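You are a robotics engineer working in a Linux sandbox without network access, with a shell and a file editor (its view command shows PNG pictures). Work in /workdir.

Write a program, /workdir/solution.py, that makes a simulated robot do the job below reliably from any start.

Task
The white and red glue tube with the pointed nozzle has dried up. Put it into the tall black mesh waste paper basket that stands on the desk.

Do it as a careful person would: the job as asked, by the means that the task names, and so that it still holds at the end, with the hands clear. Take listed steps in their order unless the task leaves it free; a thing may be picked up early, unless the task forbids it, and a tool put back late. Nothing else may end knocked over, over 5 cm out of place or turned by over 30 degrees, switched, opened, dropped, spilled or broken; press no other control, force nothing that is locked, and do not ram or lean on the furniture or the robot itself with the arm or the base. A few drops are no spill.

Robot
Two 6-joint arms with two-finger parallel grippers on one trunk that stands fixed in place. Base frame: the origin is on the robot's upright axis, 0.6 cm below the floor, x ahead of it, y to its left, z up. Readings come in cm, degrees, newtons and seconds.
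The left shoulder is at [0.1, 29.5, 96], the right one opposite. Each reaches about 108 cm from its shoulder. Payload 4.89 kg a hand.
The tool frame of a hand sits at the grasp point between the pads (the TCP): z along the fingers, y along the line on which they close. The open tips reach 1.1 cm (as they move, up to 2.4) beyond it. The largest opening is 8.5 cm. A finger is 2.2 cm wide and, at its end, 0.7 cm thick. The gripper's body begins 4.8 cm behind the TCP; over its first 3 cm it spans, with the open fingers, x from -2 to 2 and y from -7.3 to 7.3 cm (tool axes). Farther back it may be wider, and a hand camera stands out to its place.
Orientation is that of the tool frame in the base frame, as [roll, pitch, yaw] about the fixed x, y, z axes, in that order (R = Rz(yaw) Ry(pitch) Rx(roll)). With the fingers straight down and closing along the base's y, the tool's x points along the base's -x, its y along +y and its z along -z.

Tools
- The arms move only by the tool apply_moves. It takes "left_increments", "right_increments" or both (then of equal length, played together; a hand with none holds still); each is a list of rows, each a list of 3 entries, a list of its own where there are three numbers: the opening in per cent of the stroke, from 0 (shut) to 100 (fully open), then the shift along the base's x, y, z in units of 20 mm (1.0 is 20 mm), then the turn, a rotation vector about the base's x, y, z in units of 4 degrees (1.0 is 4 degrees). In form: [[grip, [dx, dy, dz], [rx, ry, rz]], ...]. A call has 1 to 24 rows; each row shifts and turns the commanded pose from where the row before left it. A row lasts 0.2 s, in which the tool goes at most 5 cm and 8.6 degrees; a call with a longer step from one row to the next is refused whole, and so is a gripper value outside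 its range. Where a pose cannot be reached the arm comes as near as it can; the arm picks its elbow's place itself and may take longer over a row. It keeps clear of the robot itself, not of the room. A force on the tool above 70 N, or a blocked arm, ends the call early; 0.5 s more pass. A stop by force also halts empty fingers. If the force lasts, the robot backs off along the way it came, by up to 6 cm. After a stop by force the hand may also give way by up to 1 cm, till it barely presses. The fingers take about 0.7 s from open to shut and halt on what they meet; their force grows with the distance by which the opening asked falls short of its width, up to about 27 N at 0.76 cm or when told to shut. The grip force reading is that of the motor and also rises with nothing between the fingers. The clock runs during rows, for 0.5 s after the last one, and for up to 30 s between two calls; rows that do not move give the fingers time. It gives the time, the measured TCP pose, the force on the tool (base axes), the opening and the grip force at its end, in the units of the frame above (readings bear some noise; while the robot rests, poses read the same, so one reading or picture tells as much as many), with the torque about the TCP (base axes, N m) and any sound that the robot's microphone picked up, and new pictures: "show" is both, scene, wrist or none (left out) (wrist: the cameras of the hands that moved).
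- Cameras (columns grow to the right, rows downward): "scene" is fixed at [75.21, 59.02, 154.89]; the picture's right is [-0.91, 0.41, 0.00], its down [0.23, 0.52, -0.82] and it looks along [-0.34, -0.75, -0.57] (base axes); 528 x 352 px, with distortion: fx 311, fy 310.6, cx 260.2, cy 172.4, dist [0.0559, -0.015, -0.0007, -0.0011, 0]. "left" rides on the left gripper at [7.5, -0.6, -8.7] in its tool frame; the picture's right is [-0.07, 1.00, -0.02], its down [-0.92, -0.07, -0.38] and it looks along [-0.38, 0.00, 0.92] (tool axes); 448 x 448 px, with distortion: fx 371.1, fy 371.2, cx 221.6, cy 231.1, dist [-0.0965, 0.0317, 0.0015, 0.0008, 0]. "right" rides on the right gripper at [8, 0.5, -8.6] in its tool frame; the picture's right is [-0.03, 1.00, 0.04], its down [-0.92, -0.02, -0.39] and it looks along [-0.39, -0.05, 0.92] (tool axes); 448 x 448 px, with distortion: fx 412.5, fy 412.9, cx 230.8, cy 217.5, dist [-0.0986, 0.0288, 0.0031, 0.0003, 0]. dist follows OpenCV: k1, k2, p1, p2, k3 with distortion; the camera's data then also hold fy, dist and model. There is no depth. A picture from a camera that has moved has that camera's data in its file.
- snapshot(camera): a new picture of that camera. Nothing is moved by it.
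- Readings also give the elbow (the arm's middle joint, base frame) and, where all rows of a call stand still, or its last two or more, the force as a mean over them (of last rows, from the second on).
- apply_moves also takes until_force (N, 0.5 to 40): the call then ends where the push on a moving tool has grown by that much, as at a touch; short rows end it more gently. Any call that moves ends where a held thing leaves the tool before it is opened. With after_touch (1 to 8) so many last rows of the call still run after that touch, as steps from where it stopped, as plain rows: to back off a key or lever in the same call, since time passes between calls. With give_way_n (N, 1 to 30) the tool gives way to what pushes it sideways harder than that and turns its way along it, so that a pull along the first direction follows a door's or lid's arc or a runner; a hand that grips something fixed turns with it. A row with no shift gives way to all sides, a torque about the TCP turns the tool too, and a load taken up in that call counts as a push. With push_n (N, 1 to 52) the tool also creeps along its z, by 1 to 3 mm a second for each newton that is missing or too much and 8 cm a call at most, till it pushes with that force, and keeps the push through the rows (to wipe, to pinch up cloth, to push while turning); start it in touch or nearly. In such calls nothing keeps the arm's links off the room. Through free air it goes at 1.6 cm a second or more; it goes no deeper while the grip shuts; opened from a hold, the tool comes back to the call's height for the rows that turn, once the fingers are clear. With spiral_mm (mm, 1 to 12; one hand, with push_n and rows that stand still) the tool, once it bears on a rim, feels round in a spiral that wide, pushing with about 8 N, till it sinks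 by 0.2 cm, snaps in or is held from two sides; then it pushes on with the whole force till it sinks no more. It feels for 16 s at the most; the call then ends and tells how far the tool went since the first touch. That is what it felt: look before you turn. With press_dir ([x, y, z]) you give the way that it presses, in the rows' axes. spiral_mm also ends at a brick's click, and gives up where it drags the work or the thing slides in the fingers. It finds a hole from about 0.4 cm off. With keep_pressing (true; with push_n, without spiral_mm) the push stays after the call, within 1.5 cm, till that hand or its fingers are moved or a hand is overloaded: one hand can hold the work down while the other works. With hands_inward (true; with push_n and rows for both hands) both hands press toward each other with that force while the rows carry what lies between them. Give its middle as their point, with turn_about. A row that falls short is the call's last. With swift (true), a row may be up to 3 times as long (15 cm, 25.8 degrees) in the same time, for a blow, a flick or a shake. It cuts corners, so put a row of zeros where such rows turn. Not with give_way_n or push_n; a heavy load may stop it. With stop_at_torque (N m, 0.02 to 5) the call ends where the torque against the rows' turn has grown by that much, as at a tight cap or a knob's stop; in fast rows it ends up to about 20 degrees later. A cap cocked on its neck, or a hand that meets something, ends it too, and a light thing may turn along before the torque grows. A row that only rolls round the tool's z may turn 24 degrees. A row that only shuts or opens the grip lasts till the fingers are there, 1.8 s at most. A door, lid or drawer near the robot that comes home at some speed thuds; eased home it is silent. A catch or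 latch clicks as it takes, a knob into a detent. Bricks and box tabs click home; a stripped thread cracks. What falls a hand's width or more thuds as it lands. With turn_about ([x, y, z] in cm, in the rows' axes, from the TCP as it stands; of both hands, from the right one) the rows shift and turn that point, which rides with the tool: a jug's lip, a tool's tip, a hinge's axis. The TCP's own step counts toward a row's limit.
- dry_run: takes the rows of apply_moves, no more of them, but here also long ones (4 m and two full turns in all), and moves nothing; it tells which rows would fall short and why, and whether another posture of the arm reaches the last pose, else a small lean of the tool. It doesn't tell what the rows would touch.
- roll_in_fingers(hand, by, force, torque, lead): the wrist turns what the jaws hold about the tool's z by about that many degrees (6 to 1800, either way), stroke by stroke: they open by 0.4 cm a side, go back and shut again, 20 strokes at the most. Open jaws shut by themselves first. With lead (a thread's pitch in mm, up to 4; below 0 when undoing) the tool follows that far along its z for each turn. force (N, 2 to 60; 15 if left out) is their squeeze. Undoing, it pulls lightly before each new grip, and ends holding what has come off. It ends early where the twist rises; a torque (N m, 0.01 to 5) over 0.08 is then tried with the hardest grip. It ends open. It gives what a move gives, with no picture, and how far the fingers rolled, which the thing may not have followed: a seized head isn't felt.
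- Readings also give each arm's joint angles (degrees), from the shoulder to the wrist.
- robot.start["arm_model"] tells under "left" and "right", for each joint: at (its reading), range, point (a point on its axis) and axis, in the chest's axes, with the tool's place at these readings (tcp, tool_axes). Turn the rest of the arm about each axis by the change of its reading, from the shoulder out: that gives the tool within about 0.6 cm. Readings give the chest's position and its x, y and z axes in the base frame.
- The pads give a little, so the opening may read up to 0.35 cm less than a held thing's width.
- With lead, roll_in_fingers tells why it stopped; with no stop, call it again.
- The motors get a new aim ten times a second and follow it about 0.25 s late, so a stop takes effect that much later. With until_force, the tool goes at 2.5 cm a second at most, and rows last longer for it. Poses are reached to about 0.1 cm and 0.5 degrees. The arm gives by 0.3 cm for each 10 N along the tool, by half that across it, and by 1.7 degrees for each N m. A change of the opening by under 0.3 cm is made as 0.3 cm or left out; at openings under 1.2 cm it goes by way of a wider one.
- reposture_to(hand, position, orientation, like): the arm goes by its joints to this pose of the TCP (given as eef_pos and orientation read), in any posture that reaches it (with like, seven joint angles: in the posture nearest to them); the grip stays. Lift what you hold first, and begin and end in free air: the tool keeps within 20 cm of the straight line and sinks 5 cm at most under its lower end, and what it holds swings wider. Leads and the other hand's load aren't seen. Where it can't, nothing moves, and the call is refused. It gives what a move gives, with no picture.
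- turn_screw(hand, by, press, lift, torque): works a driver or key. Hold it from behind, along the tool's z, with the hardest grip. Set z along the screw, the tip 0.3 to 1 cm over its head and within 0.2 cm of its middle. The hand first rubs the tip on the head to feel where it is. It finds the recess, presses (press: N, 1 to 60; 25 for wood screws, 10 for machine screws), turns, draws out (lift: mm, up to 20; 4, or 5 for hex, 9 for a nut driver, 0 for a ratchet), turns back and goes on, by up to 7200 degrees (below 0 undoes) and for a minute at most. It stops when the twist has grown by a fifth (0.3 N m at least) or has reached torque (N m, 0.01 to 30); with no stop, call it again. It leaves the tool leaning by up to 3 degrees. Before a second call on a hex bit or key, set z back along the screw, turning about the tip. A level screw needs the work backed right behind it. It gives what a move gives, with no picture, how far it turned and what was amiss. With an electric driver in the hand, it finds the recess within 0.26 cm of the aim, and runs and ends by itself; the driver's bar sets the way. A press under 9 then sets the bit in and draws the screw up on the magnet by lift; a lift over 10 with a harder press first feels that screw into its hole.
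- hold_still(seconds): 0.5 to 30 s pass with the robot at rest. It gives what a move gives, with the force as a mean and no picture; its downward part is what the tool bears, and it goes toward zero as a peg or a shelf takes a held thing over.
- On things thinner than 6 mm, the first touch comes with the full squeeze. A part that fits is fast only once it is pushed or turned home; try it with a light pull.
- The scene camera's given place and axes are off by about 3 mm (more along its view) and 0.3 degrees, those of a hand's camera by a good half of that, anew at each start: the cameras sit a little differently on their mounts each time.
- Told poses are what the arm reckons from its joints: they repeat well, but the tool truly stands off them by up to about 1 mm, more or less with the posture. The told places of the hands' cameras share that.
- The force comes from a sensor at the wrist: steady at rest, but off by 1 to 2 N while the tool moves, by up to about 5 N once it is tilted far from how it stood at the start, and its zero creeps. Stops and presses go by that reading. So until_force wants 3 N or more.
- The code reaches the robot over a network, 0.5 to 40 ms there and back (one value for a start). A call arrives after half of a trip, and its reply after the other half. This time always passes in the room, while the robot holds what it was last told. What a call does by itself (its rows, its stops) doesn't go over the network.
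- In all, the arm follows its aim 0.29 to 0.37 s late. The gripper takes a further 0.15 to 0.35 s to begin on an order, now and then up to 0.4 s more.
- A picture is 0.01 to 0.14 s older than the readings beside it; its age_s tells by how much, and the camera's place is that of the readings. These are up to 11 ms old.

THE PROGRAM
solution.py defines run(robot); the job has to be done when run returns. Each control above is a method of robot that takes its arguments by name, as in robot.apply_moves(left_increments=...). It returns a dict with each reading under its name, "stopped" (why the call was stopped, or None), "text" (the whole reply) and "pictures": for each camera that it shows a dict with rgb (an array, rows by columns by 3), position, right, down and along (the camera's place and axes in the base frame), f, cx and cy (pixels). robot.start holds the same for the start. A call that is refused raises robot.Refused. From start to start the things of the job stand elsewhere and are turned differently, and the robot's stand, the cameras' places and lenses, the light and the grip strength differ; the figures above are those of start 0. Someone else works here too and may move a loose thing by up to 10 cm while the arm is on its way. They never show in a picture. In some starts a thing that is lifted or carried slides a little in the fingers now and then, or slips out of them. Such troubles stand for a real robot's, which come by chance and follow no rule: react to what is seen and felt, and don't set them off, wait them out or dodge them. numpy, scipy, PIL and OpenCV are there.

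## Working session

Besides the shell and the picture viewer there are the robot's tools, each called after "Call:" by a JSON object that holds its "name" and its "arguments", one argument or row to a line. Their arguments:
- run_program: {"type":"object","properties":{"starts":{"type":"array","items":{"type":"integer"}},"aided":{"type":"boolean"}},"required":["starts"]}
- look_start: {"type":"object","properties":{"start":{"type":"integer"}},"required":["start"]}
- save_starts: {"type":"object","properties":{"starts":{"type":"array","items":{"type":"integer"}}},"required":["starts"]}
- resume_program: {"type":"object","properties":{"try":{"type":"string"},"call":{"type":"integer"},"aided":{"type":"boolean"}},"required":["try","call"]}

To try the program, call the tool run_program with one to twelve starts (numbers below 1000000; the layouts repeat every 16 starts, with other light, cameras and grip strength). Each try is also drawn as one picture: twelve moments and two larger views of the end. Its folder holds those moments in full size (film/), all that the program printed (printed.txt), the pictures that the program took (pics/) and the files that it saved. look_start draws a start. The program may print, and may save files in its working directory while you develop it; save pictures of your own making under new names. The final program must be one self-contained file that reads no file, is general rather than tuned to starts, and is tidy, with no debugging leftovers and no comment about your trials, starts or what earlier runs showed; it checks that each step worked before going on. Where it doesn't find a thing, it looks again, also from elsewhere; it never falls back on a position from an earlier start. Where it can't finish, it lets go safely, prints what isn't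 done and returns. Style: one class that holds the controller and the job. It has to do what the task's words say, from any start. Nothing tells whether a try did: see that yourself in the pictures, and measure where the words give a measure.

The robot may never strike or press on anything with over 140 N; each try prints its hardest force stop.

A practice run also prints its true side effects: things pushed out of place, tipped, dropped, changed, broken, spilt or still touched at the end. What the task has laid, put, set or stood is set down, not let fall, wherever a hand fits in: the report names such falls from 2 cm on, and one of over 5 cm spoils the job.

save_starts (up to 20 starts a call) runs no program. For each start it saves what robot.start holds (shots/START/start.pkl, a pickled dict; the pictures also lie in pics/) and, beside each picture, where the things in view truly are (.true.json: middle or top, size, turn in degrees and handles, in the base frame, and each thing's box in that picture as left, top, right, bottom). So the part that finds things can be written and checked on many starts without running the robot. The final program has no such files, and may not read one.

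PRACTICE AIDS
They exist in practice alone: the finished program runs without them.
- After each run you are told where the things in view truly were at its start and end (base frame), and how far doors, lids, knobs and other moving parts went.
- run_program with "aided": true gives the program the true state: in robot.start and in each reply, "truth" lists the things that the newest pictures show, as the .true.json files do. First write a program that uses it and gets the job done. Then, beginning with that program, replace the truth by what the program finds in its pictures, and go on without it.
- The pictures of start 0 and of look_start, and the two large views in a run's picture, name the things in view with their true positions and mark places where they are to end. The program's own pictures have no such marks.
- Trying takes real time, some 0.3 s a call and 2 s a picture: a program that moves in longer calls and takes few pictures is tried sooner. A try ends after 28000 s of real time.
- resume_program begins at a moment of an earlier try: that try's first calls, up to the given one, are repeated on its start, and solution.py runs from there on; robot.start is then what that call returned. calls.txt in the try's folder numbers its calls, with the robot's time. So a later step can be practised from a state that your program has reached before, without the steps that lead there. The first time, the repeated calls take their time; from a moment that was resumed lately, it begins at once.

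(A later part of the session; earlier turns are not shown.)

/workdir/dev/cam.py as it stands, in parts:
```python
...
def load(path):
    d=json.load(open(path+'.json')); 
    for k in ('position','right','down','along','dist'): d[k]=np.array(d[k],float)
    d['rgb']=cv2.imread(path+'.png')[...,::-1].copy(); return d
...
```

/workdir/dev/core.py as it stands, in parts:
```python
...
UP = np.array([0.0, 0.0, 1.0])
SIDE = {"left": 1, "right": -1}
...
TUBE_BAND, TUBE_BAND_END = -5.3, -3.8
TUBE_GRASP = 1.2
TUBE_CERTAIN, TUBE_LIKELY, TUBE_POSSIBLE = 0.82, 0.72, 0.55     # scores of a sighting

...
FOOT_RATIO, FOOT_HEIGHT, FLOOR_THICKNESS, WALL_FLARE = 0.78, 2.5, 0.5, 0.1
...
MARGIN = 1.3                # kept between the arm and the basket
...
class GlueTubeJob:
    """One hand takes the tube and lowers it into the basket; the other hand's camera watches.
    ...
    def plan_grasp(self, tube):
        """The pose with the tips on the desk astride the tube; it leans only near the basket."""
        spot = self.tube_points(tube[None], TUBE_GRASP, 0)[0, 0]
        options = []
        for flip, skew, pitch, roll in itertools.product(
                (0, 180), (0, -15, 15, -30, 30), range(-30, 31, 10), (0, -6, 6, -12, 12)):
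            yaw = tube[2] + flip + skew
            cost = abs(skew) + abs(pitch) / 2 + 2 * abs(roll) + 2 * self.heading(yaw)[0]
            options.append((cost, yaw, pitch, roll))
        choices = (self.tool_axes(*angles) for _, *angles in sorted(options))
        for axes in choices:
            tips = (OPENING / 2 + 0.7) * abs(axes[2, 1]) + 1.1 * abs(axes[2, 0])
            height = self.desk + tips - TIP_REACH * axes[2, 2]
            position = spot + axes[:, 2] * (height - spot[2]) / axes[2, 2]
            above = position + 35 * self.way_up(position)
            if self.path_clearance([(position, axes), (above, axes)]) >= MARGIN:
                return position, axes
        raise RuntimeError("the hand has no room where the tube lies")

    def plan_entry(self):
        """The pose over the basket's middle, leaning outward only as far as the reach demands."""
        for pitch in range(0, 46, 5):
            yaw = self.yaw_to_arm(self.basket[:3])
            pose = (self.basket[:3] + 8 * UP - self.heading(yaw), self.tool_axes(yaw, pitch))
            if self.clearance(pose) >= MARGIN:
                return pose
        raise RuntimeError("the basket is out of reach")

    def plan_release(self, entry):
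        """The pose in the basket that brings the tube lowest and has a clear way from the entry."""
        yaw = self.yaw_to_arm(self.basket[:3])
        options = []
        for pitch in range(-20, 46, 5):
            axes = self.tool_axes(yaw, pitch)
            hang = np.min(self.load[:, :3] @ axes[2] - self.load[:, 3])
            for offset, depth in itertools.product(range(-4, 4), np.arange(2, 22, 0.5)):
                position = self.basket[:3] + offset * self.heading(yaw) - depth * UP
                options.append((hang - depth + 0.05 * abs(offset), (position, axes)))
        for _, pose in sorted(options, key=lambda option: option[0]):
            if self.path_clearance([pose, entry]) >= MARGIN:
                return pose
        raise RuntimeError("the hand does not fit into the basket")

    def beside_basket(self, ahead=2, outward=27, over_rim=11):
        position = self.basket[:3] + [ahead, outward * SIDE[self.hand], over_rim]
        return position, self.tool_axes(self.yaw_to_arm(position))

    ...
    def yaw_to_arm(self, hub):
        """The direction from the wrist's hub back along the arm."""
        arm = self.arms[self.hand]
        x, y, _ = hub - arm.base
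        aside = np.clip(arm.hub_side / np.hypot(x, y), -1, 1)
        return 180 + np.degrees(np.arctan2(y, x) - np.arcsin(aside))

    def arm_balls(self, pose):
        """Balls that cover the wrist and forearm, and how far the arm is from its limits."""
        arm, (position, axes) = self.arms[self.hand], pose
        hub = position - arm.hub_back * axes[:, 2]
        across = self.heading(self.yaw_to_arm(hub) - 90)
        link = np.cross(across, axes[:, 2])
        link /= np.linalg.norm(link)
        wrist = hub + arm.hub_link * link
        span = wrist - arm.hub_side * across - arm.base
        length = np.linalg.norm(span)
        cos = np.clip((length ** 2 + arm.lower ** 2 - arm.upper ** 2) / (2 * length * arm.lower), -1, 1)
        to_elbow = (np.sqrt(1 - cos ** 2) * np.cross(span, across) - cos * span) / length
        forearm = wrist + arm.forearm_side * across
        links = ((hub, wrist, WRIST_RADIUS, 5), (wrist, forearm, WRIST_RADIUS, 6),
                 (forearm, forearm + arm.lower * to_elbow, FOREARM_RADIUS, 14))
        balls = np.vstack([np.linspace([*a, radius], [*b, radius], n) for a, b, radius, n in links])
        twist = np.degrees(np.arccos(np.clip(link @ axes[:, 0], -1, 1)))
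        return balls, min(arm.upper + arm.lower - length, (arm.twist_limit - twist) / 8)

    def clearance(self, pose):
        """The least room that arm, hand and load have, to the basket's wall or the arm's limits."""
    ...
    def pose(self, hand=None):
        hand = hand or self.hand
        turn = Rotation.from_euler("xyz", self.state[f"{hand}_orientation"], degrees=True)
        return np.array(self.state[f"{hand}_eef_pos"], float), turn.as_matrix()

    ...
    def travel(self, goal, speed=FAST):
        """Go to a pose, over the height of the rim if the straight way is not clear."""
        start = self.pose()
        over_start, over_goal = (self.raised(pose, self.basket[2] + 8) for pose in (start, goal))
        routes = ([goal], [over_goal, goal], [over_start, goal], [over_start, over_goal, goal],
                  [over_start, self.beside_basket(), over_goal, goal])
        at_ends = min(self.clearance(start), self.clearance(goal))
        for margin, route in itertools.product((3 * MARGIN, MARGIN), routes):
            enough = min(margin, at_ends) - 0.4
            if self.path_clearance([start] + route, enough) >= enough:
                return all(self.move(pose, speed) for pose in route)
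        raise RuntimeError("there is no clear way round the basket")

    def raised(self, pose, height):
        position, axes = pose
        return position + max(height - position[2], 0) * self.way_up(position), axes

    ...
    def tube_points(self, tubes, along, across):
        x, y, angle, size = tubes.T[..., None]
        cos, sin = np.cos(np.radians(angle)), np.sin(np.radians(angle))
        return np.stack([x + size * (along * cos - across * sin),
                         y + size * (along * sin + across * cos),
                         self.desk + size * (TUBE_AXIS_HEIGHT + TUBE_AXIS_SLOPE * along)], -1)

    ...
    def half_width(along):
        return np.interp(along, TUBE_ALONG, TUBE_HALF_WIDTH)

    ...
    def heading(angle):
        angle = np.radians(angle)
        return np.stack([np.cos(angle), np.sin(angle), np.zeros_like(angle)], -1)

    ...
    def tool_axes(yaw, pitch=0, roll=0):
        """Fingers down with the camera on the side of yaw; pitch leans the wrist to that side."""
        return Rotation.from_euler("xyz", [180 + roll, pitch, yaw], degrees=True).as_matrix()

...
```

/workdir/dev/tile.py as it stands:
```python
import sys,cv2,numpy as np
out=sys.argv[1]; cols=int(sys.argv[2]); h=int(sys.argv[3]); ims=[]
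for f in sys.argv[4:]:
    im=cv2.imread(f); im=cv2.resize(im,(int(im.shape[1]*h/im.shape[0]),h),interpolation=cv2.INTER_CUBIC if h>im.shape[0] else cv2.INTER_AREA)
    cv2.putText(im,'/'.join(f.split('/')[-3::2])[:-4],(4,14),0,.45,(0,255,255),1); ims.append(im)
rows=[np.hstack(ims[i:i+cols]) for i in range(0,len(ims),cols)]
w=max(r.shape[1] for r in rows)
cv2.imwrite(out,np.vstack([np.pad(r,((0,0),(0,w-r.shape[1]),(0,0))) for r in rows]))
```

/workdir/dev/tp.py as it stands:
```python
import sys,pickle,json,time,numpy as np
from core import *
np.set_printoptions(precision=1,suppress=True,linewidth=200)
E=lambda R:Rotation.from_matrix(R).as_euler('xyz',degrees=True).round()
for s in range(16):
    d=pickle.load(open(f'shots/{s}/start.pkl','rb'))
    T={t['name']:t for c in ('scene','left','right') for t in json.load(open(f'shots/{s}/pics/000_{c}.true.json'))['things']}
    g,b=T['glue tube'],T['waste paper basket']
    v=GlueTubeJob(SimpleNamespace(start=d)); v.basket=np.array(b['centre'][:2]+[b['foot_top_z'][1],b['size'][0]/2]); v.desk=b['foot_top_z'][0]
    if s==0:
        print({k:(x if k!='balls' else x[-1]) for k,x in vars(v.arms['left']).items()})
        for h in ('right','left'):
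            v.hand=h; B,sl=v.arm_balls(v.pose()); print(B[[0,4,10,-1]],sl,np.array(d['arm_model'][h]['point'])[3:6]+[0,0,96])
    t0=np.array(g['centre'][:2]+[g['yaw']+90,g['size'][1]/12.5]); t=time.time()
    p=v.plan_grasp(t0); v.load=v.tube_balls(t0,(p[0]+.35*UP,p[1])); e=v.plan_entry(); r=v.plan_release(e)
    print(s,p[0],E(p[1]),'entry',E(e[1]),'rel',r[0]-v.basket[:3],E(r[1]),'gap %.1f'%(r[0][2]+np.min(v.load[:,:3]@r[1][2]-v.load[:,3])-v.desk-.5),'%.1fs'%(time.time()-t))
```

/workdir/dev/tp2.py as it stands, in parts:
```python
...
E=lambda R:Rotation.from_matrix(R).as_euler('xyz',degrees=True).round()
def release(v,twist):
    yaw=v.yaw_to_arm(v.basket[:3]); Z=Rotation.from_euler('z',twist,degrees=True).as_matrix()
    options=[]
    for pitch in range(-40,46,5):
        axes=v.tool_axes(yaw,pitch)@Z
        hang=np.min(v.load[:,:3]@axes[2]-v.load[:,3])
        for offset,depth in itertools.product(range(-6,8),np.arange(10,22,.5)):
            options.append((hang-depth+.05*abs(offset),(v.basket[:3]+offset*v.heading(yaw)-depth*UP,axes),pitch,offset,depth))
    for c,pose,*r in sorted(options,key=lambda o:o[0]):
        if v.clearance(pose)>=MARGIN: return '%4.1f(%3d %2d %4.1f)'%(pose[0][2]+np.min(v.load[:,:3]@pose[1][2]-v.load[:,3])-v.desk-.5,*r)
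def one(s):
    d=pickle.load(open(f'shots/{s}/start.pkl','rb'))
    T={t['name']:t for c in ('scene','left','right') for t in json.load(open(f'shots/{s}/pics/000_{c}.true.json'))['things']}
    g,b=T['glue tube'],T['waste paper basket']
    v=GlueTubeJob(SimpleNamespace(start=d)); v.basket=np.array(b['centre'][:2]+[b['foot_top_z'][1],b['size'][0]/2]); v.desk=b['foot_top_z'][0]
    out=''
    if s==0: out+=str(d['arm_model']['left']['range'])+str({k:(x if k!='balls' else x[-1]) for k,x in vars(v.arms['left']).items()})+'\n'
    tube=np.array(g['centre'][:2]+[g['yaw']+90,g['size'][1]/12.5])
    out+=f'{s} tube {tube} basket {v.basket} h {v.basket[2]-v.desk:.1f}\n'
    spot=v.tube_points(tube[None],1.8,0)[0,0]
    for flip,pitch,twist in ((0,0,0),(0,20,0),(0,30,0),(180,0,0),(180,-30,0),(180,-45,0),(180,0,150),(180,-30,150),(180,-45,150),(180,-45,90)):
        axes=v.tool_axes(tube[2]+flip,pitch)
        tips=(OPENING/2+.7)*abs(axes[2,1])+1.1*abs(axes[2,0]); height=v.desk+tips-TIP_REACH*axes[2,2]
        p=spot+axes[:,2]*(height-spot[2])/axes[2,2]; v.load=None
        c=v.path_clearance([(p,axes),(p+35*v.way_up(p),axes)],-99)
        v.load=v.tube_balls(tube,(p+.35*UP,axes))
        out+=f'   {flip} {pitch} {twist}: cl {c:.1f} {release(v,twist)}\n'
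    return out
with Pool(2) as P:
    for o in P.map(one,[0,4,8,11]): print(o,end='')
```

Call:
{"name": "run_program", "arguments": {
  "starts": [109,110,111,112,113,114,115,116]
}}

```text
start 109: the program ran to its end; ended at 44 s after 26 calls; force stops 0; side effects: none; picture: runs/010_start109/film.png
truly, at the start (base frame, cm): glue tube middle [41.5, 26.7, 76.1], turned 177.0 degrees; waste paper basket middle [49.2, -12.8, 89.2], turned -94.0 degrees
truly, at the end (base frame, cm): glue tube middle [48.9, -12.1, 76.5], turned 42.0 degrees; waste paper basket middle [49.2, -12.8, 89.2], turned -94.0 degrees; pink braided ring middle [66.1, 7.9, 75.7]; red test button middle [71.2, 28.2, 77.3], slid to -0.0 (shut 0.0, open 0.2)
truly, parts that move: red test button slides from 0 (shut) to 2 (open) mm: -0 at the start, -0 to -0 on the way, -0 at the end; Pause key slides from 0 (shut) to 2 (open) mm: -0 at the start, -0 to -0 on the way, -0 at the end; pad minus key slides from 0 (shut) to 2 (open) mm: -0 at the start, -0 to -0 on the way, -0 at the end; pad star key slides from 0 (shut) to 2 (open) mm: -0 at the start, -0 to -0 on the way, -0 at the end; Scr key slides from 0 (shut) to 2 (open) mm: -0 at the start, -0 to -0 on the way, -0 at the end; pad slash key slides from 0 (shut) to 2 (open) mm: -0 at the start, -0 to -0 on the way, -0 at the end; Num key slides from 0 (shut) to 2 (open) mm: -0 at the start, -0 to -0 on the way, -0 at the end; Prt key slides from 0 (shut) to 2 (open) mm: -0 at the start, -0 to -0 on the way, -0 at the end
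release ([ 47.63 -11.31  84.55] R[180. -20. 139.]) gap 3.5
Done: the glue tube lies in the waste paper basket.

start 110: the program ran to its end; ended at 45 s after 27 calls; force stops 0; side effects: none; picture: runs/010_start110/film.png
truly, at the start (base frame, cm): glue tube middle [41.6, 28.2, 76.8], turned 97.0 degrees; waste paper basket middle [51.2, -23.9, 90.6], turned -178.0 degrees
truly, at the end (base frame, cm): glue tube middle [52.8, -22.9, 77.2], turned 42.0 degrees; waste paper basket middle [51.2, -23.9, 90.6], turned -178.0 degrees; pink braided ring middle [64.7, -1.8, 76.3]; red test button middle [72.1, 17.7, 77.9], slid to -0.0 (shut 0.0, open 0.2)
truly, parts that move: red test button slides from 0 (shut) to 2 (open) mm: -0 at the start, -0 to -0 on the way, -0 at the end; Pause key slides from 0 (shut) to 2 (open) mm: -0 at the start, -0 to -0 on the way, -0 at the end; Scr key slides from 0 (shut) to 2 (open) mm: -0 at the start, -0 to -0 on the way, -0 at the end; pad star key slides from 0 (shut) to 2 (open) mm: -0 at the start, -0 to -0 on the way, -0 at the end; pad slash key slides from 0 (shut) to 2 (open) mm: -0 at the start, -0 to -0 on the way, -0 at the end; pad minus key slides from 0 (shut) to 2 (open) mm: -0 at the start, -0 to -0 on the way, -0 at the end; Prt key slides from 0 (shut) to 2 (open) mm: -0 at the start, -0 to -0 on the way, -0 at the end; Num key slides from 0 (shut) to 2 (open) mm: -0 at the start, -0 to -0 on the way, -0 at the end
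release ([ 50.55 -22.6   86.59] R[180. -20. 134.]) gap 4.7
Done: the glue tube lies in the waste paper basket.

start 111: the program ran to its end; ended at 44 s after 27 calls; force stops 0; side effects: none; picture: runs/010_start111/film.png
truly, at the start (base frame, cm): glue tube middle [49.7, 0.2, 76.1], turned -95.0 degrees; waste paper basket middle [54.1, -24.8, 90.5], turned 176.0 degrees
truly, at the end (base frame, cm): glue tube middle [51.8, -23.4, 76.5], turned 52.0 degrees; waste paper basket middle [54.1, -24.8, 90.5], turned 176.0 degrees; pink braided ring middle [68.9, -2.8, 75.7]
truly, parts that move: red test button slides from 0 (shut) to 2 (open) mm: -0 at the start, -0 to -0 on the way, -0 at the end; pad minus key slides from 0 (shut) to 2 (open) mm: -0 at the start, -0 to -0 on the way, -0 at the end; pad star key slides from 0 (shut) to 2 (open) mm: -0 at the start, -0 to -0 on the way, -0 at the end; pad plus key slides from 0 (shut) to 2 (open) mm: -0 at the start, -0 to -0 on the way, -0 at the end; pad slash key slides from 0 (shut) to 2 (open) mm: -0 at the start, -0 to -0 on the way, -0 at the end; pad 9 key slides from 0 (shut) to 2 (open) mm: -0 at the start, -0 to -0 on the way, -0 at the end; pad 8 key slides from 0 (shut) to 2 (open) mm: -0 at the start, -0 to -0 on the way, -0 at the end; Num key slides from 0 (shut) to 2 (open) mm: -0 at the start, -0 to -0 on the way, -0 at the end
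release ([ 54.11 -24.97  87.45] R[180. -15. 135.]) gap 8.4
Done: the glue tube lies in the waste paper basket.

start 112: the program ran to its end; ended at 44 s after 26 calls; force stops 0; side effects: none; picture: runs/010_start112/film.png
truly, at the start (base frame, cm): glue tube middle [52.7, 14.2, 77.3], turned -143.0 degrees; waste paper basket middle [49.9, -14.2, 92.0], turned -31.0 degrees
truly, at the end (base frame, cm): glue tube middle [48.9, -11.9, 77.8], turned -131.0 degrees; waste paper basket middle [49.9, -14.2, 92.0], turned -31.0 degrees
truly, parts that move: red test button slides from 0 (shut) to 2 (open) mm: -0 at the start, -0 to -0 on the way, -0 at the end; pad minus key slides from 0 (shut) to 2 (open) mm: -0 at the start, -0 to -0 on the way, -0 at the end; pad star key slides from 0 (shut) to 2 (open) mm: -0 at the start, -0 to -0 on the way, -0 at the end; pad plus key slides from 0 (shut) to 2 (open) mm: -0 at the start, -0 to -0 on the way, -0 at the end; pad 9 key slides from 0 (shut) to 2 (open) mm: -0 at the start, -0 to -0 on the way, -0 at the end; pad slash key slides from 0 (shut) to 2 (open) mm: -0 at the start, -0 to -0 on the way, -0 at the end; pad 6 key slides from 0 (shut) to 2 (open) mm: -0 at the start, -0 to -0 on the way, -0 at the end; pad 8 key slides from 0 (shut) to 2 (open) mm: -0 at the start, -0 to -0 on the way, -0 at the end
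release ([ 49.81 -14.15  88.98] R[180. -15. 139.]) gap 9.3
Done: the glue tube lies in the waste paper basket.

start 113: the program ran to its end; ended at 43 s after 26 calls; force stops 0; side effects: none; picture: runs/010_start113/film.png
truly, at the start (base frame, cm): glue tube middle [50.5, 18.2, 76.3], turned 122.0 degrees; waste paper basket middle [51.3, -9.5, 89.8], turned 178.0 degrees
truly, at the end (base frame, cm): glue tube middle [50.7, -8.9, 76.7], turned 60.0 degrees; waste paper basket middle [51.3, -9.5, 89.8], turned 178.0 degrees; pink braided ring middle [71.2, 7.9, 75.9]
truly, parts that move: red test button slides from 0 (shut) to 2 (open) mm: -0 at the start, -0 to -0 on the way, -0 at the end; pad minus key slides from 0 (shut) to 2 (open) mm: -0 at the start, -0 to -0 on the way, -0 at the end; pad star key slides from 0 (shut) to 2 (open) mm: -0 at the start, -0 to -0 on the way, -0 at the end; pad plus key slides from 0 (shut) to 2 (open) mm: -0 at the start, -0 to -0 on the way, -0 at the end; Pause key slides from 0 (shut) to 2 (open) mm: -0 at the start, -0 to -0 on the way, -0 at the end; pad slash key slides from 0 (shut) to 2 (open) mm: -0 at the start, -0 to -0 on the way, -0 at the end; Scr key slides from 0 (shut) to 2 (open) mm: -0 at the start, -0 to -0 on the way, -0 at the end; Num key slides from 0 (shut) to 2 (open) mm: -0 at the start, -0 to -0 on the way, -0 at the end
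release ([49.61 -8.12 85.59] R[180. -20. 143.]) gap 4.3
Done: the glue tube lies in the waste paper basket.

start 114: the program ran to its end; ended at 43 s after 26 calls; force stops 0; side effects: none; picture: runs/010_start114/film.png
truly, at the start (base frame, cm): glue tube middle [45.2, 16.5, 75.9], turned 9.0 degrees; waste paper basket middle [47.0, -10.1, 89.4], turned 109.0 degrees
truly, at the end (base frame, cm): glue tube middle [46.2, -9.5, 76.3], turned 59.0 degrees; waste paper basket middle [47.0, -10.1, 89.4], turned 109.0 degrees; pink braided ring middle [65.8, 13.0, 75.4]
truly, parts that move: red test button slides from 0 (shut) to 2 (open) mm: -0 at the start, -0 to -0 on the way, -0 at the end; pad minus key slides from 0 (shut) to 2 (open) mm: -0 at the start, -0 to -0 on the way, -0 at the end; pad star key slides from 0 (shut) to 2 (open) mm: -0 at the start, -0 to -0 on the way, -0 at the end; pad plus key slides from 0 (shut) to 2 (open) mm: -0 at the start, -0 to -0 on the way, -0 at the end; pad 9 key slides from 0 (shut) to 2 (open) mm: -0 at the start, -0 to -0 on the way, -0 at the end; pad slash key slides from 0 (shut) to 2 (open) mm: -0 at the start, -0 to -0 on the way, -0 at the end; pad 6 key slides from 0 (shut) to 2 (open) mm: -0 at the start, -0 to -0 on the way, -0 at the end; pad 8 key slides from 0 (shut) to 2 (open) mm: -0 at the start, -0 to -0 on the way, -0 at the end
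release ([45.38 -8.56 85.6 ] R[-180.  -20.  140.]) gap 4.5
Done: the glue tube lies in the waste paper basket.

start 115: the program ran to its end; ended at 45 s after 26 calls; force stops 0; side effects: none; picture: runs/010_start115/film.png
truly, at the start (base frame, cm): glue tube middle [58.2, 16.3, 77.2], turned 145.0 degrees; waste paper basket middle [51.8, -19.7, 91.5], turned -27.0 degrees
truly, at the end (base frame, cm): glue tube middle [51.2, -20.0, 77.6], turned 57.0 degrees; waste paper basket middle [51.8, -19.7, 91.5], turned -27.0 degrees
truly, parts that move: red test button slides from 0 (shut) to 2 (open) mm: -0 at the start, -0 to -0 on the way, -0 at the end; pad minus key slides from 0 (shut) to 2 (open) mm: -0 at the start, -0 to -0 on the way, -0 at the end; pad star key slides from 0 (shut) to 2 (open) mm: -0 at the start, -0 to -0 on the way, -0 at the end; pad plus key slides from 0 (shut) to 2 (open) mm: -0 at the start, -0 to -0 on the way, -0 at the end; pad 9 key slides from 0 (shut) to 2 (open) mm: -0 at the start, -0 to -0 on the way, -0 at the end; pad slash key slides from 0 (shut) to 2 (open) mm: -0 at the start, -0 to -0 on the way, -0 at the end; pad 6 key slides from 0 (shut) to 2 (open) mm: -0 at the start, -0 to -0 on the way, -0 at the end; pad 8 key slides from 0 (shut) to 2 (open) mm: -0 at the start, -0 to -0 on the way, -0 at the end
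release ([ 51.15 -18.67  88.1 ] R[180. -20. 137.]) gap 5.7
Done: the glue tube lies in the waste paper basket.

start 116: the program ran to its end; ended at 44 s after 26 calls; force stops 0; side effects: none; picture: runs/010_start116/film.png
truly, at the start (base frame, cm): glue tube middle [51.8, 24.1, 76.1], turned 34.0 degrees; waste paper basket middle [56.5, -10.6, 90.7], turned 177.0 degrees
truly, at the end (base frame, cm): glue tube middle [55.6, -11.4, 76.5], turned -131.0 degrees; waste paper basket middle [56.5, -10.6, 90.7], turned 177.0 degrees; pink braided ring middle [71.5, 10.9, 75.6]
truly, parts that move: red test button slides from 0 (shut) to 2 (open) mm: -0 at the start, -0 to -0 on the way, -0 at the end; Pause key slides from 0 (shut) to 2 (open) mm: -0 at the start, -0 to -0 on the way, -0 at the end; Scr key slides from 0 (shut) to 2 (open) mm: -0 at the start, -0 to -0 on the way, -0 at the end; pad minus key slides from 0 (shut) to 2 (open) mm: -0 at the start, -0 to -0 on the way, -0 at the end; pad star key slides from 0 (shut) to 2 (open) mm: -0 at the start, -0 to -0 on the way, -0 at the end; pad slash key slides from 0 (shut) to 2 (open) mm: -0 at the start, -0 to -0 on the way, -0 at the end; Num key slides from 0 (shut) to 2 (open) mm: -0 at the start, -0 to -0 on the way, -0 at the end; Prt key slides from 0 (shut) to 2 (open) mm: -0 at the start, -0 to -0 on the way, -0 at the end
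release ([ 55.69 -10.03  87.93] R[180. -20. 144.]) gap 6.3
Done: the glue tube lies in the waste paper basket.
```

```bash
cd /workdir && for d in runs/008_* runs/009_* runs/010_*; do echo -n "${d#runs/} "; grep "mv l" $d/log.txt | sed -E 's/.* g ([0-9.]+) ([0-9.]+).*/\1,\2/' | awk -F, '$1<4{printf "%s/%s ",$1,$2}'; echo; done; grep -h "tube_match" runs/0{08,09,10}_*/log.txt | awk '{printf "%s ",$2; if (NR%3==0) printf "| "}'; echo; grep -h "basket_match" runs/0{08,09,10}_*/log.txt | awk '{print $2}' | sort -n | head -12 | tr '\n' ' '; grep -h find_tube runs/010_*/log.txt
```

```text
008_start100 2.16/21.5 2.16/21.9 2.16/21.8 2.16/21.6 2.16/21.9 2.16/22.3 
008_start101 2.04/27.3 2.04/27.1 2.04/26.7 2.04/27.1 2.04/26.8 2.04/26.7 
009_start102 2.0/26.3 2.0/26.2 2.0/26.7 2.0/26.3 2.0/26.2 2.0/26.8 
009_start103 2.08/39.7 2.08/40.3 2.08/39.7 2.08/39.4 2.08/39.1 2.08/39.7 
009_start104 2.04/36.8 2.04/37.0 2.04/37.3 2.04/37.2 2.04/37.3 2.04/36.7 
009_start105 2.2/23.5 2.2/23.5 2.2/23.6 2.2/23.8 2.2/23.7 2.2/23.7 
009_start106 2.27/19.4 2.27/19.7 2.27/19.4 2.27/19.7 2.27/19.5 2.24/19.4 
009_start107 2.28/20.9 2.28/20.4 2.28/20.4 2.28/20.3 2.28/20.0 2.28/19.9 
009_start108 2.2/21.8 2.2/21.8 2.2/21.1 2.16/21.1 2.16/20.3 2.16/20.9 
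010_start109 1.98/35.0 1.98/34.3 1.98/34.3 1.98/35.3 1.98/35.0 1.98/35.3 
010_start110 2.21/38.6 2.21/39.2 2.21/39.1 2.21/38.6 2.21/39.0 2.21/38.6 
010_start111 1.9/38.7 1.9/38.9 1.9/38.9 1.9/38.5 1.9/38.6 1.9/38.9 
010_start112 2.18/23.9 2.18/23.5 2.18/23.7 2.18/24.2 2.18/23.9 2.18/23.7 
010_start113 2.04/24.9 2.04/24.9 2.04/25.2 2.04/24.9 2.04/25.1 2.04/24.6 
010_start114 1.95/34.7 1.95/34.6 1.95/34.7 1.95/34.5 1.95/34.7 1.95/34.6 
010_start115 2.0/34.7 2.0/34.3 2.0/33.5 2.0/33.7 2.0/33.5 2.0/33.9 
010_start116 2.0/42.8 2.0/42.9 2.0/43.5 2.0/43.5 2.0/43.6 2.0/43.0 
1.00 1.00 0.98 | 1.00 1.00 1.00 | 1.00 1.00 1.00 | 1.00 1.00 0.97 | 0.99 0.99 0.94 | 1.00 1.00 1.00 | 1.00 1.00 1.00 | 1.00 1.00 0.94 | 1.00 1.00 0.94 | 1.00 1.00 1.00 | 1.00 0.97 0.96 | 1.00 1.00 1.00 | 1.00 1.00 0.94 | 1.00 0.99 0.95 | 1.00 1.00 0.99 | 1.00 1.00 1.00 | 1.00 0.99 1.00 | 
0.40 0.58 0.59 0.61 0.64 0.66 0.67 0.67 0.68 0.70 0.71 0.71 find_tube -> (0.97 [ 41.43  26.53 267.5    0.96])  0.3s
find_tube -> (0.95 [ 48.74 -12.02 132.2    0.96])  0.2s
find_tube -> (0.97 [ 41.51  27.77 186.9    1.03])  0.2s
find_tube -> (0.22 [ 87.15 -59.09 211.3    1.1 ])  0.2s
find_tube -> (0.94 [ 52.9  -23.2  132.4    1.09])  0.2s
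find_tube -> (0.93 [49.28  0.6  -5.2   1.06])  0.2s
find_tube -> (0.77 [ 52.69 -23.81 322.1    0.88])  0.2s
find_tube -> (0.88 [ 52.26 -23.95 322.1    1.01])  0.2s
find_tube -> (0.98 [ 52.73  13.92 307.3    1.04])  0.2s
find_tube -> (0.90 [ 48.91 -12.07 319.1    1.05])  0.2s
find_tube -> (0.96 [ 50.06  17.96 211.8    0.94])  0.2s
find_tube -> (0.88 [ 50.36  -8.82 149.6    0.95])  0.2s
find_tube -> (0.97 [44.91 16.63 99.9   0.92])  0.2s
find_tube -> (0.86 [ 45.99  -9.46 148.8    0.93])  0.2s
find_tube -> (0.97 [ 57.38  15.67 234.6    0.95])  0.2s
find_tube -> (0.85 [ 50.66 -19.96 147.2    0.95])  0.2s
find_tube -> (0.97 [ 51.56  23.85 123.8    1.  ])  0.2s
find_tube -> (0.89 [ 55.56 -11.55 139.3    0.98])  0.2s
```

```bash
cd /workdir && python dev/tile.py dev/m0.png 4 380 runs/010_start11{2,3}/pics/0{08,12,17}_left.png runs/010_start11{2,3}/pics/031_left.png; ls runs/010_start112/film
```

```text
00_0s.png
01_6s.png
02_6s.png
03_12s.png
04_17s.png
05_26s.png
06_26s.png
07_33s.png
08_38s.png
09_44s.png
10_44s.png
11_44s.png
```

View /workdir/dev/m0.png

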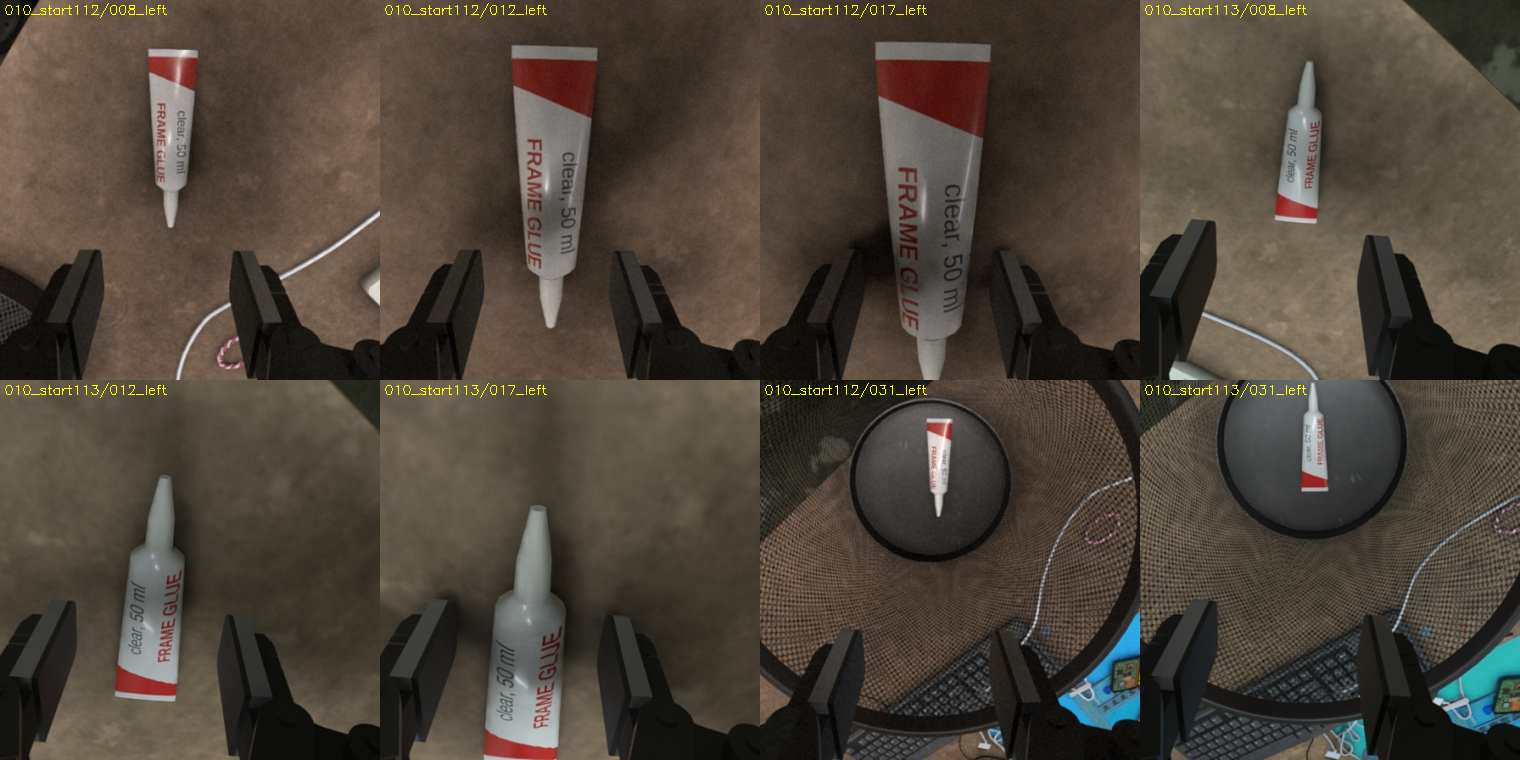

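```bash
cd /workdir && python - <<'E'
import json,numpy as np,collections
np.set_printoptions(precision=0,suppress=True,linewidth=200)
A=collections.defaultdict(list)
for s in range(16):
    T={t['name']:t for c in ('scene','left','right') for t in json.load(open(f'shots/{s}/pics/000_{c}.true.json'))['things']}
    desk=T['waste paper basket']['foot_top_z'][0]; g=np.array(T['glue tube']['centre'][:2])
    for n,t in T.items():
        if 'key' in n.split() or 'centre' not in t: continue
        top=(t.get('foot_top_z') or [0,t['centre'][2]])[1]-desk
        A[n].append([*t['centre'][:2],top,np.linalg.norm(g-t['centre'][:2]),*(t.get('size') or [0,0,0])])
for n,v in sorted(A.items(),key=lambda kv:np.min(np.array(kv[1])[:,3])):
    v=np.array(v)
    if v[:,3].min()<50: print(n,len(v),'x',v[:,0].min(),v[:,0].max(),'y',v[:,1].min(),v[:,1].max(),'top %.1f'%v[:,2].max(),'dist %.0f'%v[:,3].min(),v[:,4:].mean(0))
E
python dev/tile.py dev/m0.png 3 352 shots/{3,6,9,12,13,15}/pics/000_scene.png
```

```text
glue tube 16 x 39.6 61.0 y 0.2 27.1 top 2.7 dist 0 [ 3. 12.  2.]
waste paper basket 16 x 47.0 56.5 y -24.8 -5.5 top 30.8 dist 23 [26. 26. 29.]
```

View /workdir/dev/m0.png

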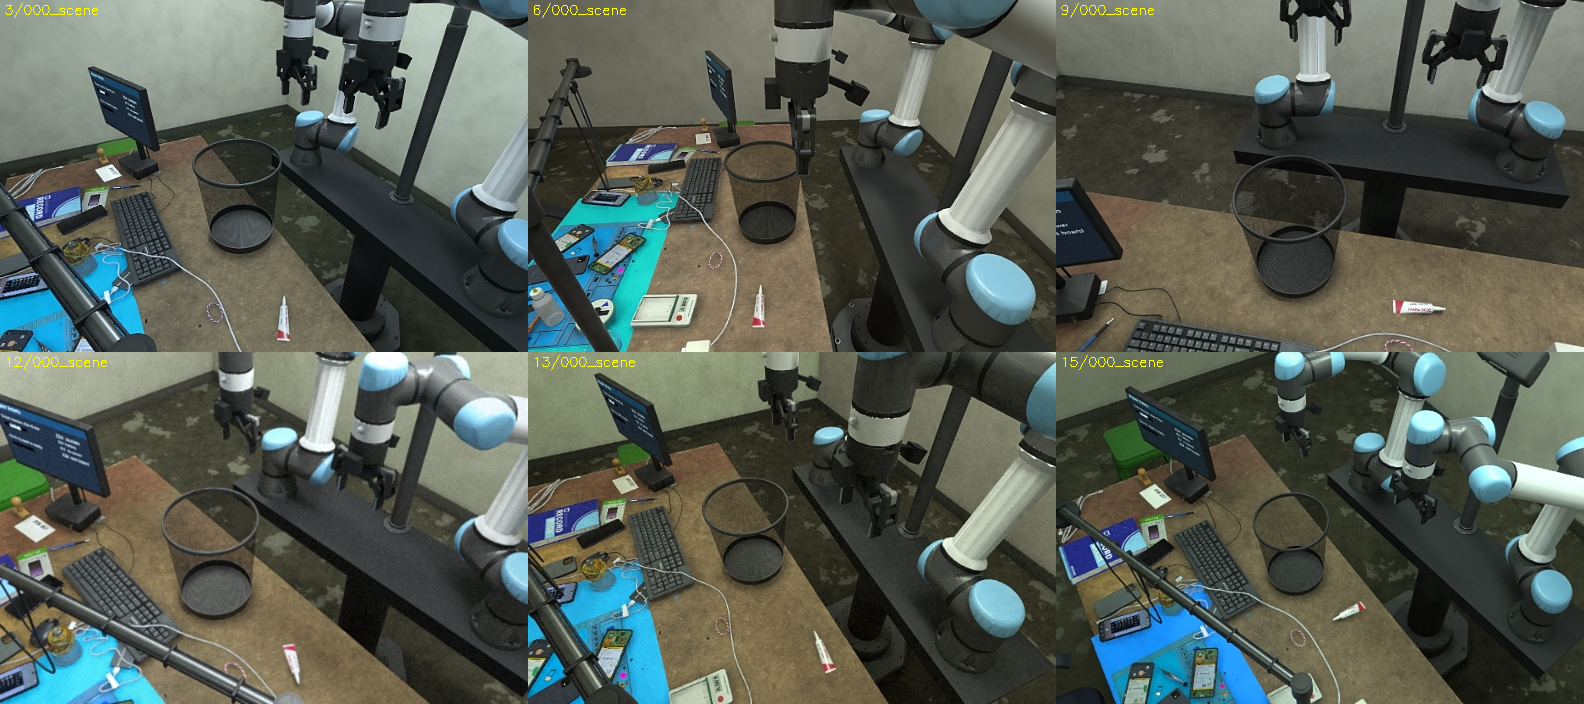

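```bash
cd /workdir && python - <<'E'
s=open('dev/tp2.py').read()
s=s.replace("""        if v.clearance(pose)>=MARGIN: return""","""        P=pose[0]+v.load[:,:3]@pose[1].T; a=(P[0]+P[1])/2; u=(P[-1]-a)[:2]; tip=a[:2]+12.3*u/np.linalg.norm(u)
        if flat and np.linalg.norm(tip-v.basket[:2])>.78*v.basket[3]: continue
        if v.clearance(pose)>=MARGIN: return""").replace("def release(v,twist)","def release(v,twist,flat)")
s=s.replace("{release(v,twist)}","{release(v,twist,0)} {release(v,twist,1)}").replace("tube[None],1.8,0","tube[None],1.6,0")
s=s.replace("((0,0,0),(0,20,0),(0,30,0),(180,0,0),(180,-30,0),(180,-45,0),(180,0,150),(180,-30,150),(180,-45,150),(180,-45,90))","((0,20,0),(0,30,0),(180,-30,0),(180,-40,0),(180,-30,160),(180,-30,-160),(180,-35,160))").replace("[0,4,8,11]","[0,15,6,11]")
open('dev/tp2.py','w').write(s)
E
python dev/tp2.py
```

```text
[[-170.0, 170.0], [-95.0, 112.0], [0.0, 0.0], [2.0, 164.0], [-66.0, 273.0], [-170.0, 170.0], [-175.0, 175.0]]{'base': array([ 6., 42., 96.]), 'upper': np.float64(42.495822823711244), 'lower': np.float64(39.19869768244858), 'hub_back': np.float64(24.21019774193736), 'hub_link': np.float64(9.990688784789418), 'hub_side': np.float64(-13.399209649279122), 'forearm_side': np.float64(12.70459), 'twist_limit': 175.0, 'balls': array([ 8.1, -0.6, -9.8,  2.4])}
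0 tube [ 52.8  14.1 -53.    1. ] basket [ 49.9 -14.2 107.4  12.9] h 30.8
   0 20 0: cl 3.0  3.6(-25  4 18.5)  4.0(-20  2 18.5)
   0 30 0: cl 1.6  2.8(-25  4 18.5)  3.4(-15  0 18.5)
   180 -30 0: cl 1.6  5.7(  0 -1 17.5)  5.7(  0 -1 17.5)
   180 -40 0: cl 0.0  4.6( -5  0 18.0)  4.6( -5  0 18.0)
   180 -30 160: cl 1.6  2.5(-20  5 19.0)  4.2(-10  2 18.0)
   180 -30 -160: cl 1.6  2.5(-20  5 19.0)  4.2(-10  2 18.0)
   180 -35 160: cl 0.8  2.1(-20  5 19.0)  3.7(-10  2 18.0)
15 tube [49.7  0.2 -5.   1. ] basket [ 54.1 -24.8 105.6  12.3] h 30.2
   0 20 0: cl 2.0  3.4(-20  2 18.5)  3.8(-15  0 18.5)
   0 30 0: cl 1.7  2.5(-20  2 18.5)  2.8(-15  0 18.5)
   180 -30 0: cl 5.3  5.1(  0 -2 17.5)  5.1(  0 -2 17.5)
   180 -40 0: cl 3.2  4.0(-10  0 18.5)  4.0(-10  0 18.5)
   180 -30 160: cl 5.3  2.0(-20  5 19.0)  5.1(  0  3 17.5)
   180 -30 -160: cl 5.3  2.0(-20  5 19.0)  5.1(  0  3 17.5)
   180 -35 160: cl 4.7  1.3(-25  6 19.0)  4.6(  0  3 17.5)
6 tube [ 54.   27.1 268.    0.9] basket [ 51.9  -5.9 103.   12.3] h 28.0
   0 20 0: cl 4.8  1.6(-20  2 18.5)  2.0(-15  0 18.5)
   0 30 0: cl 0.8  0.7(-20  2 18.5)  1.0(-15  0 18.5)
   180 -30 0: cl 0.8  3.2( -5 -1 18.0)  3.2( -5 -1 18.0)
   180 -40 0: cl -2.9  2.1(-10  0 18.5)  2.1(-10  0 18.5)
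   180 -30 160: cl 0.8  0.2(-20  5 19.0)  3.2(  0  2 17.5)
   180 -30 -160: cl 0.8  0.2(-20  5 19.0)  3.2(  0  2 17.5)
   180 -35 160: cl -1.1 -0.2(-20  5 19.0)  2.7(  0  2 17.5)
11 tube [50.4  6.7 -6.   1. ] basket [ 52.4 -16.  106.7  12.1] h 29.8
   0 20 0: cl 0.8  2.9(-20  2 18.5)  3.3(-15  0 18.5)
   0 30 0: cl 0.6  1.9(-20  2 18.5)  2.2(-15  0 18.5)
   180 -30 0: cl 5.1  4.6(  0 -2 17.5)  4.6(  0 -2 17.5)
   180 -40 0: cl 5.3  3.5(-10  0 18.5)  3.5(-10  0 18.5)
   180 -30 160: cl 5.1  1.4(-20  5 19.0)  4.6(  0  2 17.5)
   180 -30 -160: cl 5.1  1.4(-20  5 19.0)  4.6(  0  2 17.5)
   180 -35 160: cl 5.2  1.0(-20  5 19.0)  4.0(  0  2 17.5)
```

```bash
cd /workdir && cp dev/core.py dev/core_v1.py && python - <<'E'
s=open('dev/core.py').read()
def rep(a,b):
    global s
    assert s.count(a)==1,(s.count(a),a)
    s=s.replace(a,b)
rep("TUBE_GRASP = 1.2\n","TUBE_GRASP = 1.5\n")
rep("0.82, 0.72, 0.55 ","0.82, 0.72, 0.6 ")
rep('''        """The pose with the tips on the desk astride the tube; it leans only near the basket."""
''','''        """The pose with the tips on the desk astride the tube; None if the hand has no room.

        Where it can, the wrist leans over the nozzle, so that the flat end will hang far down.
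        """
''')
rep('''        for flip, skew, pitch, roll in itertools.product(
                (0, 180), (0, -15, 15, -30, 30), range(-30, 31, 10), (0, -6, 6, -12, 12)):
            yaw = tube[2] + flip + skew
            cost = abs(skew) + abs(pitch) / 2 + 2 * abs(roll) + 2 * self.heading(yaw)[0]
            options.append((cost, yaw, pitch, roll))
''','''        for flip, skew, lean, roll in itertools.product(
                (0, 180), (0, -15, 15, -30, 30), (25, 15, 0, -15, -30), (0, -6, 6, -12, 12)):
            yaw = tube[2] + flip + skew
            cost = abs(skew) - lean + 2 * abs(roll) + 2 * self.heading(yaw)[0] - flip / 60
            options.append((cost, yaw, -lean if flip else lean, roll))
''')
rep('''                return position, axes
        raise RuntimeError("the hand has no room where the tube lies")
''','''                return position, axes
        return None
''')
rep('''        for pitch in range(0, 46, 5):
            yaw = self.yaw_to_arm(self.basket[:3])
            pose = (self.basket[:3] + 8 * UP - self.heading(yaw), self.tool_axes(yaw, pitch))
''','''        for pitch in range(0, 46, 5):
            axes = self.release_axes(pitch)
            pose = (self.basket[:3] + 10 * UP - axes[:, 0], axes)
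''')
rep('''        for pitch in range(-20, 46, 5):
            axes = self.tool_axes(yaw, pitch)
            hang = np.min(self.load[:, :3] @ axes[2] - self.load[:, 3])
            for offset, depth in itertools.product(range(-4, 4), np.arange(2, 22, 0.5)):
                position = self.basket[:3] + offset * self.heading(yaw) - depth * UP
                options.append((hang - depth + 0.05 * abs(offset), (position, axes)))
''','''        for pitch in range(-25, 46, 5):
            axes = self.release_axes(pitch)
            hang = np.min(self.load[:, :3] @ axes[2] - self.load[:, 3])
            for offset, depth in itertools.product(range(-4, 7), np.arange(2, 22, 0.5)):
                position = self.basket[:3] + offset * self.heading(yaw) - depth * UP
                fall = position[2] + hang - self.desk - FLOOR_THICKNESS
                if fall > -0.5:
                    options.append((fall + 0.2 * abs(offset), (position, axes)))
''')
rep('''    def beside_basket(self, ahead=2, outward=27, over_rim=11):
''','''    def release_axes(self, pitch):
        """The wrist leaning toward the arm by pitch, twisted to turn the flat end away from it."""
        twist = 0 if self.load[0, 0] < 0 else 160 * SIDE[self.hand]
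        return (self.tool_axes(self.yaw_to_arm(self.basket[:3]), pitch)
                @ Rotation.from_euler("z", -twist, degrees=True).as_matrix())

    def beside_basket(self, ahead=2, outward=27, over_rim=12):
''')
rep("return balls, min(arm.upper + arm.lower - length, (arm.twist_limit - twist) / 8)","return balls, min(5 * (arm.upper + arm.lower - length - 1), arm.twist_limit - twist - 6)")
rep("self.raised(pose, self.basket[2] + 8)","self.raised(pose, self.basket[2] + 10)")
open('dev/core.py','w').write(s)
E
python dev/tp.py 2>&1 | tail -16
cat > dev/tp3.py <<'E'
import sys,pickle,json,time,numpy as np
from core import *
from multiprocessing import Pool
d=pickle.load(open(f'shots/0/start.pkl','rb'))
v=GlueTubeJob(SimpleNamespace(start=d)); v.basket=np.array([52,-14,106,13.]); v.desk=76
def one(a):
    out=f'bearing {a}\n'
    for r in (12,13,14,15,16,17,18,20,23):
        out+='%2d '%r
        for rel in range(0,360,15):
            tube=np.r_[(v.basket[:3]+r*v.heading(a))[:2],a+rel,1]
            al=np.linspace(-6,6,13); P=v.tube_points(tube[None],al,0*al)[0]
            if (np.linalg.norm(P[:,:2]-v.basket[:2],axis=1)-v.half_width(al)).min()<.78*13: out+=' '; continue
            out+='X' if v.plan_grasp(tube) is None else '.'
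        out+='\n'
    return out
with Pool(2) as P:
    O=[o.split('\n') for o in P.map(one,[20,55,90,125])]
for l in zip(*O): print(' | '.join('%-28s'%x for x in l))
E
time python dev/tp3.py
```

```text
0 [54.1 12.3 79. ] [180. -25. 127.] entry [-180.    0.  -61.] rel [ -3.8   3.3 -19. ] [173.  19. -62.] gap 3.0 0.1s
1 [48.7 17.1 78. ] [ 180.   25. -148.] entry [180.   0. 143.] rel [  0.    0.  -18.5] [180. -15. 143.] gap 1.8 0.1s
2 [44.9 18.6 77.6] [180. -25. -81.] entry [180.   0. -60.] rel [ -3.8   3.2 -19. ] [173.  19. -61.] gap 1.2 0.1s
3 [56.9 14.5 78.9] [180. -25.  55.] entry [180.   0. -63.] rel [ -2.9   2.7 -18.5] [171.  23. -65.] gap 2.9 0.1s
4 [50.6 26.  77.7] [180. -25. -56.] entry [180.   0. -56.] rel [ -4.1   2.9 -18.5] [171.  23. -57.] gap 3.3 0.1s
5 [38.9 15.3 79.3] [180. -25. -71.] entry [180.   0. -61.] rel [ -3.    2.6 -18.5] [171.  23. -63.] gap 0.8 0.1s
6 [53.9 25.  77.4] [180. -25.  88.] entry [180.   0. -55.] rel [ -4.1   2.8 -19. ] [173.  19. -56.] gap 0.7 0.1s
7 [43.2 21.5 78.9] [180. -25. 142.] entry [-180.    0.  -56.] rel [ -3.2   2.3 -19. ] [173.  19. -57.] gap -0.2 0.1s
8 [54.8 14.7 79.1] [180. -25. 147.] entry [180.   0. -57.] rel [ -4.   3. -19.] [173.  19. -58.] gap 2.9 0.1s
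9 [60.8 13.  78.7] [180. -25. -85.] entry [-178.   -5.  -64.] rel [ -3.6   3.5 -18.5] [171.  23. -66.] gap 2.0 0.1s
10 [42.5 14.  78.2] [180. -25. -88.] entry [180.   0. -59.] rel [ -3.9   3.2 -18.5] [171.  23. -61.] gap 0.7 0.1s
11 [52.6  6.5 79.3] [180. -25. 174.] entry [180.   0. -61.] rel [ -3.    2.6 -18.5] [177.   9. -61.] gap 3.3 0.1s
12 [54.4 12.5 78.2] [ 180.  -25. -125.] entry [180.   0. -65.] rel [ -2.8   2.8 -18.5] [171.  23. -66.] gap 3.0 0.1s
13 [41.4 24.6 77.8] [180. -25.  87.] entry [180.   0. -61.] rel [ -3.8   3.3 -19. ] [173.  19. -62.] gap 0.2 0.1s
14 [39.7 25.4 78.4] [ 180.   25. -175.] entry [180.   5. 134.] rel [ -0.7   0.7 -18.5] [180. -20. 134.] gap 1.9 0.1s
15 [51.9  0.  77.8] [180. -25. 175.] entry [-177.   -9.  -65.] rel [ -3.5   3.5 -19. ] [173.  19. -66.] gap 2.5 0.1s
bearing 20                   | bearing 55                   | bearing 90                   | bearing 125                 
12      XXX         XXX      | 12      XXX         XXX      | 12      XXX         XXX      | 12      XXX         XXX     
13      XXXX       XXXX      | 13      XXXX       XXXX      | 13      XXXX       XXXX      | 13      XXXX       XXXX     
14     ..XXXX     XXXXXX     | 14     ..XXX.     .XXX..     | 14     ..XXX.     .XXX..     | 14     ..XXX.     .XXX..    
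15     ...XXX     ..XXXX     | 15     ......     ...X..     | 15     ......     ......     | 15     ......     ......    
16    ....XXXX   ......XX    | 16    ........   ........    | 16    ........   ........    | 16    ........   ........   
17   ......XXX..........XX   | 17   .....................   | 17   .....................   | 17   .....................  
18 .........XX............X  | 18 ........................  | 18 ........................  | 18 ........................ 
20 ........................  | 20 ........................  | 20 ........................  | 20 ........................ 
23 ........................  | 23 ........................  | 23 ........................  | 23 ........................ 
                             |                              |                              |                             
real	0m9.981s
user	0m18.299s
sys	0m0.040s
```

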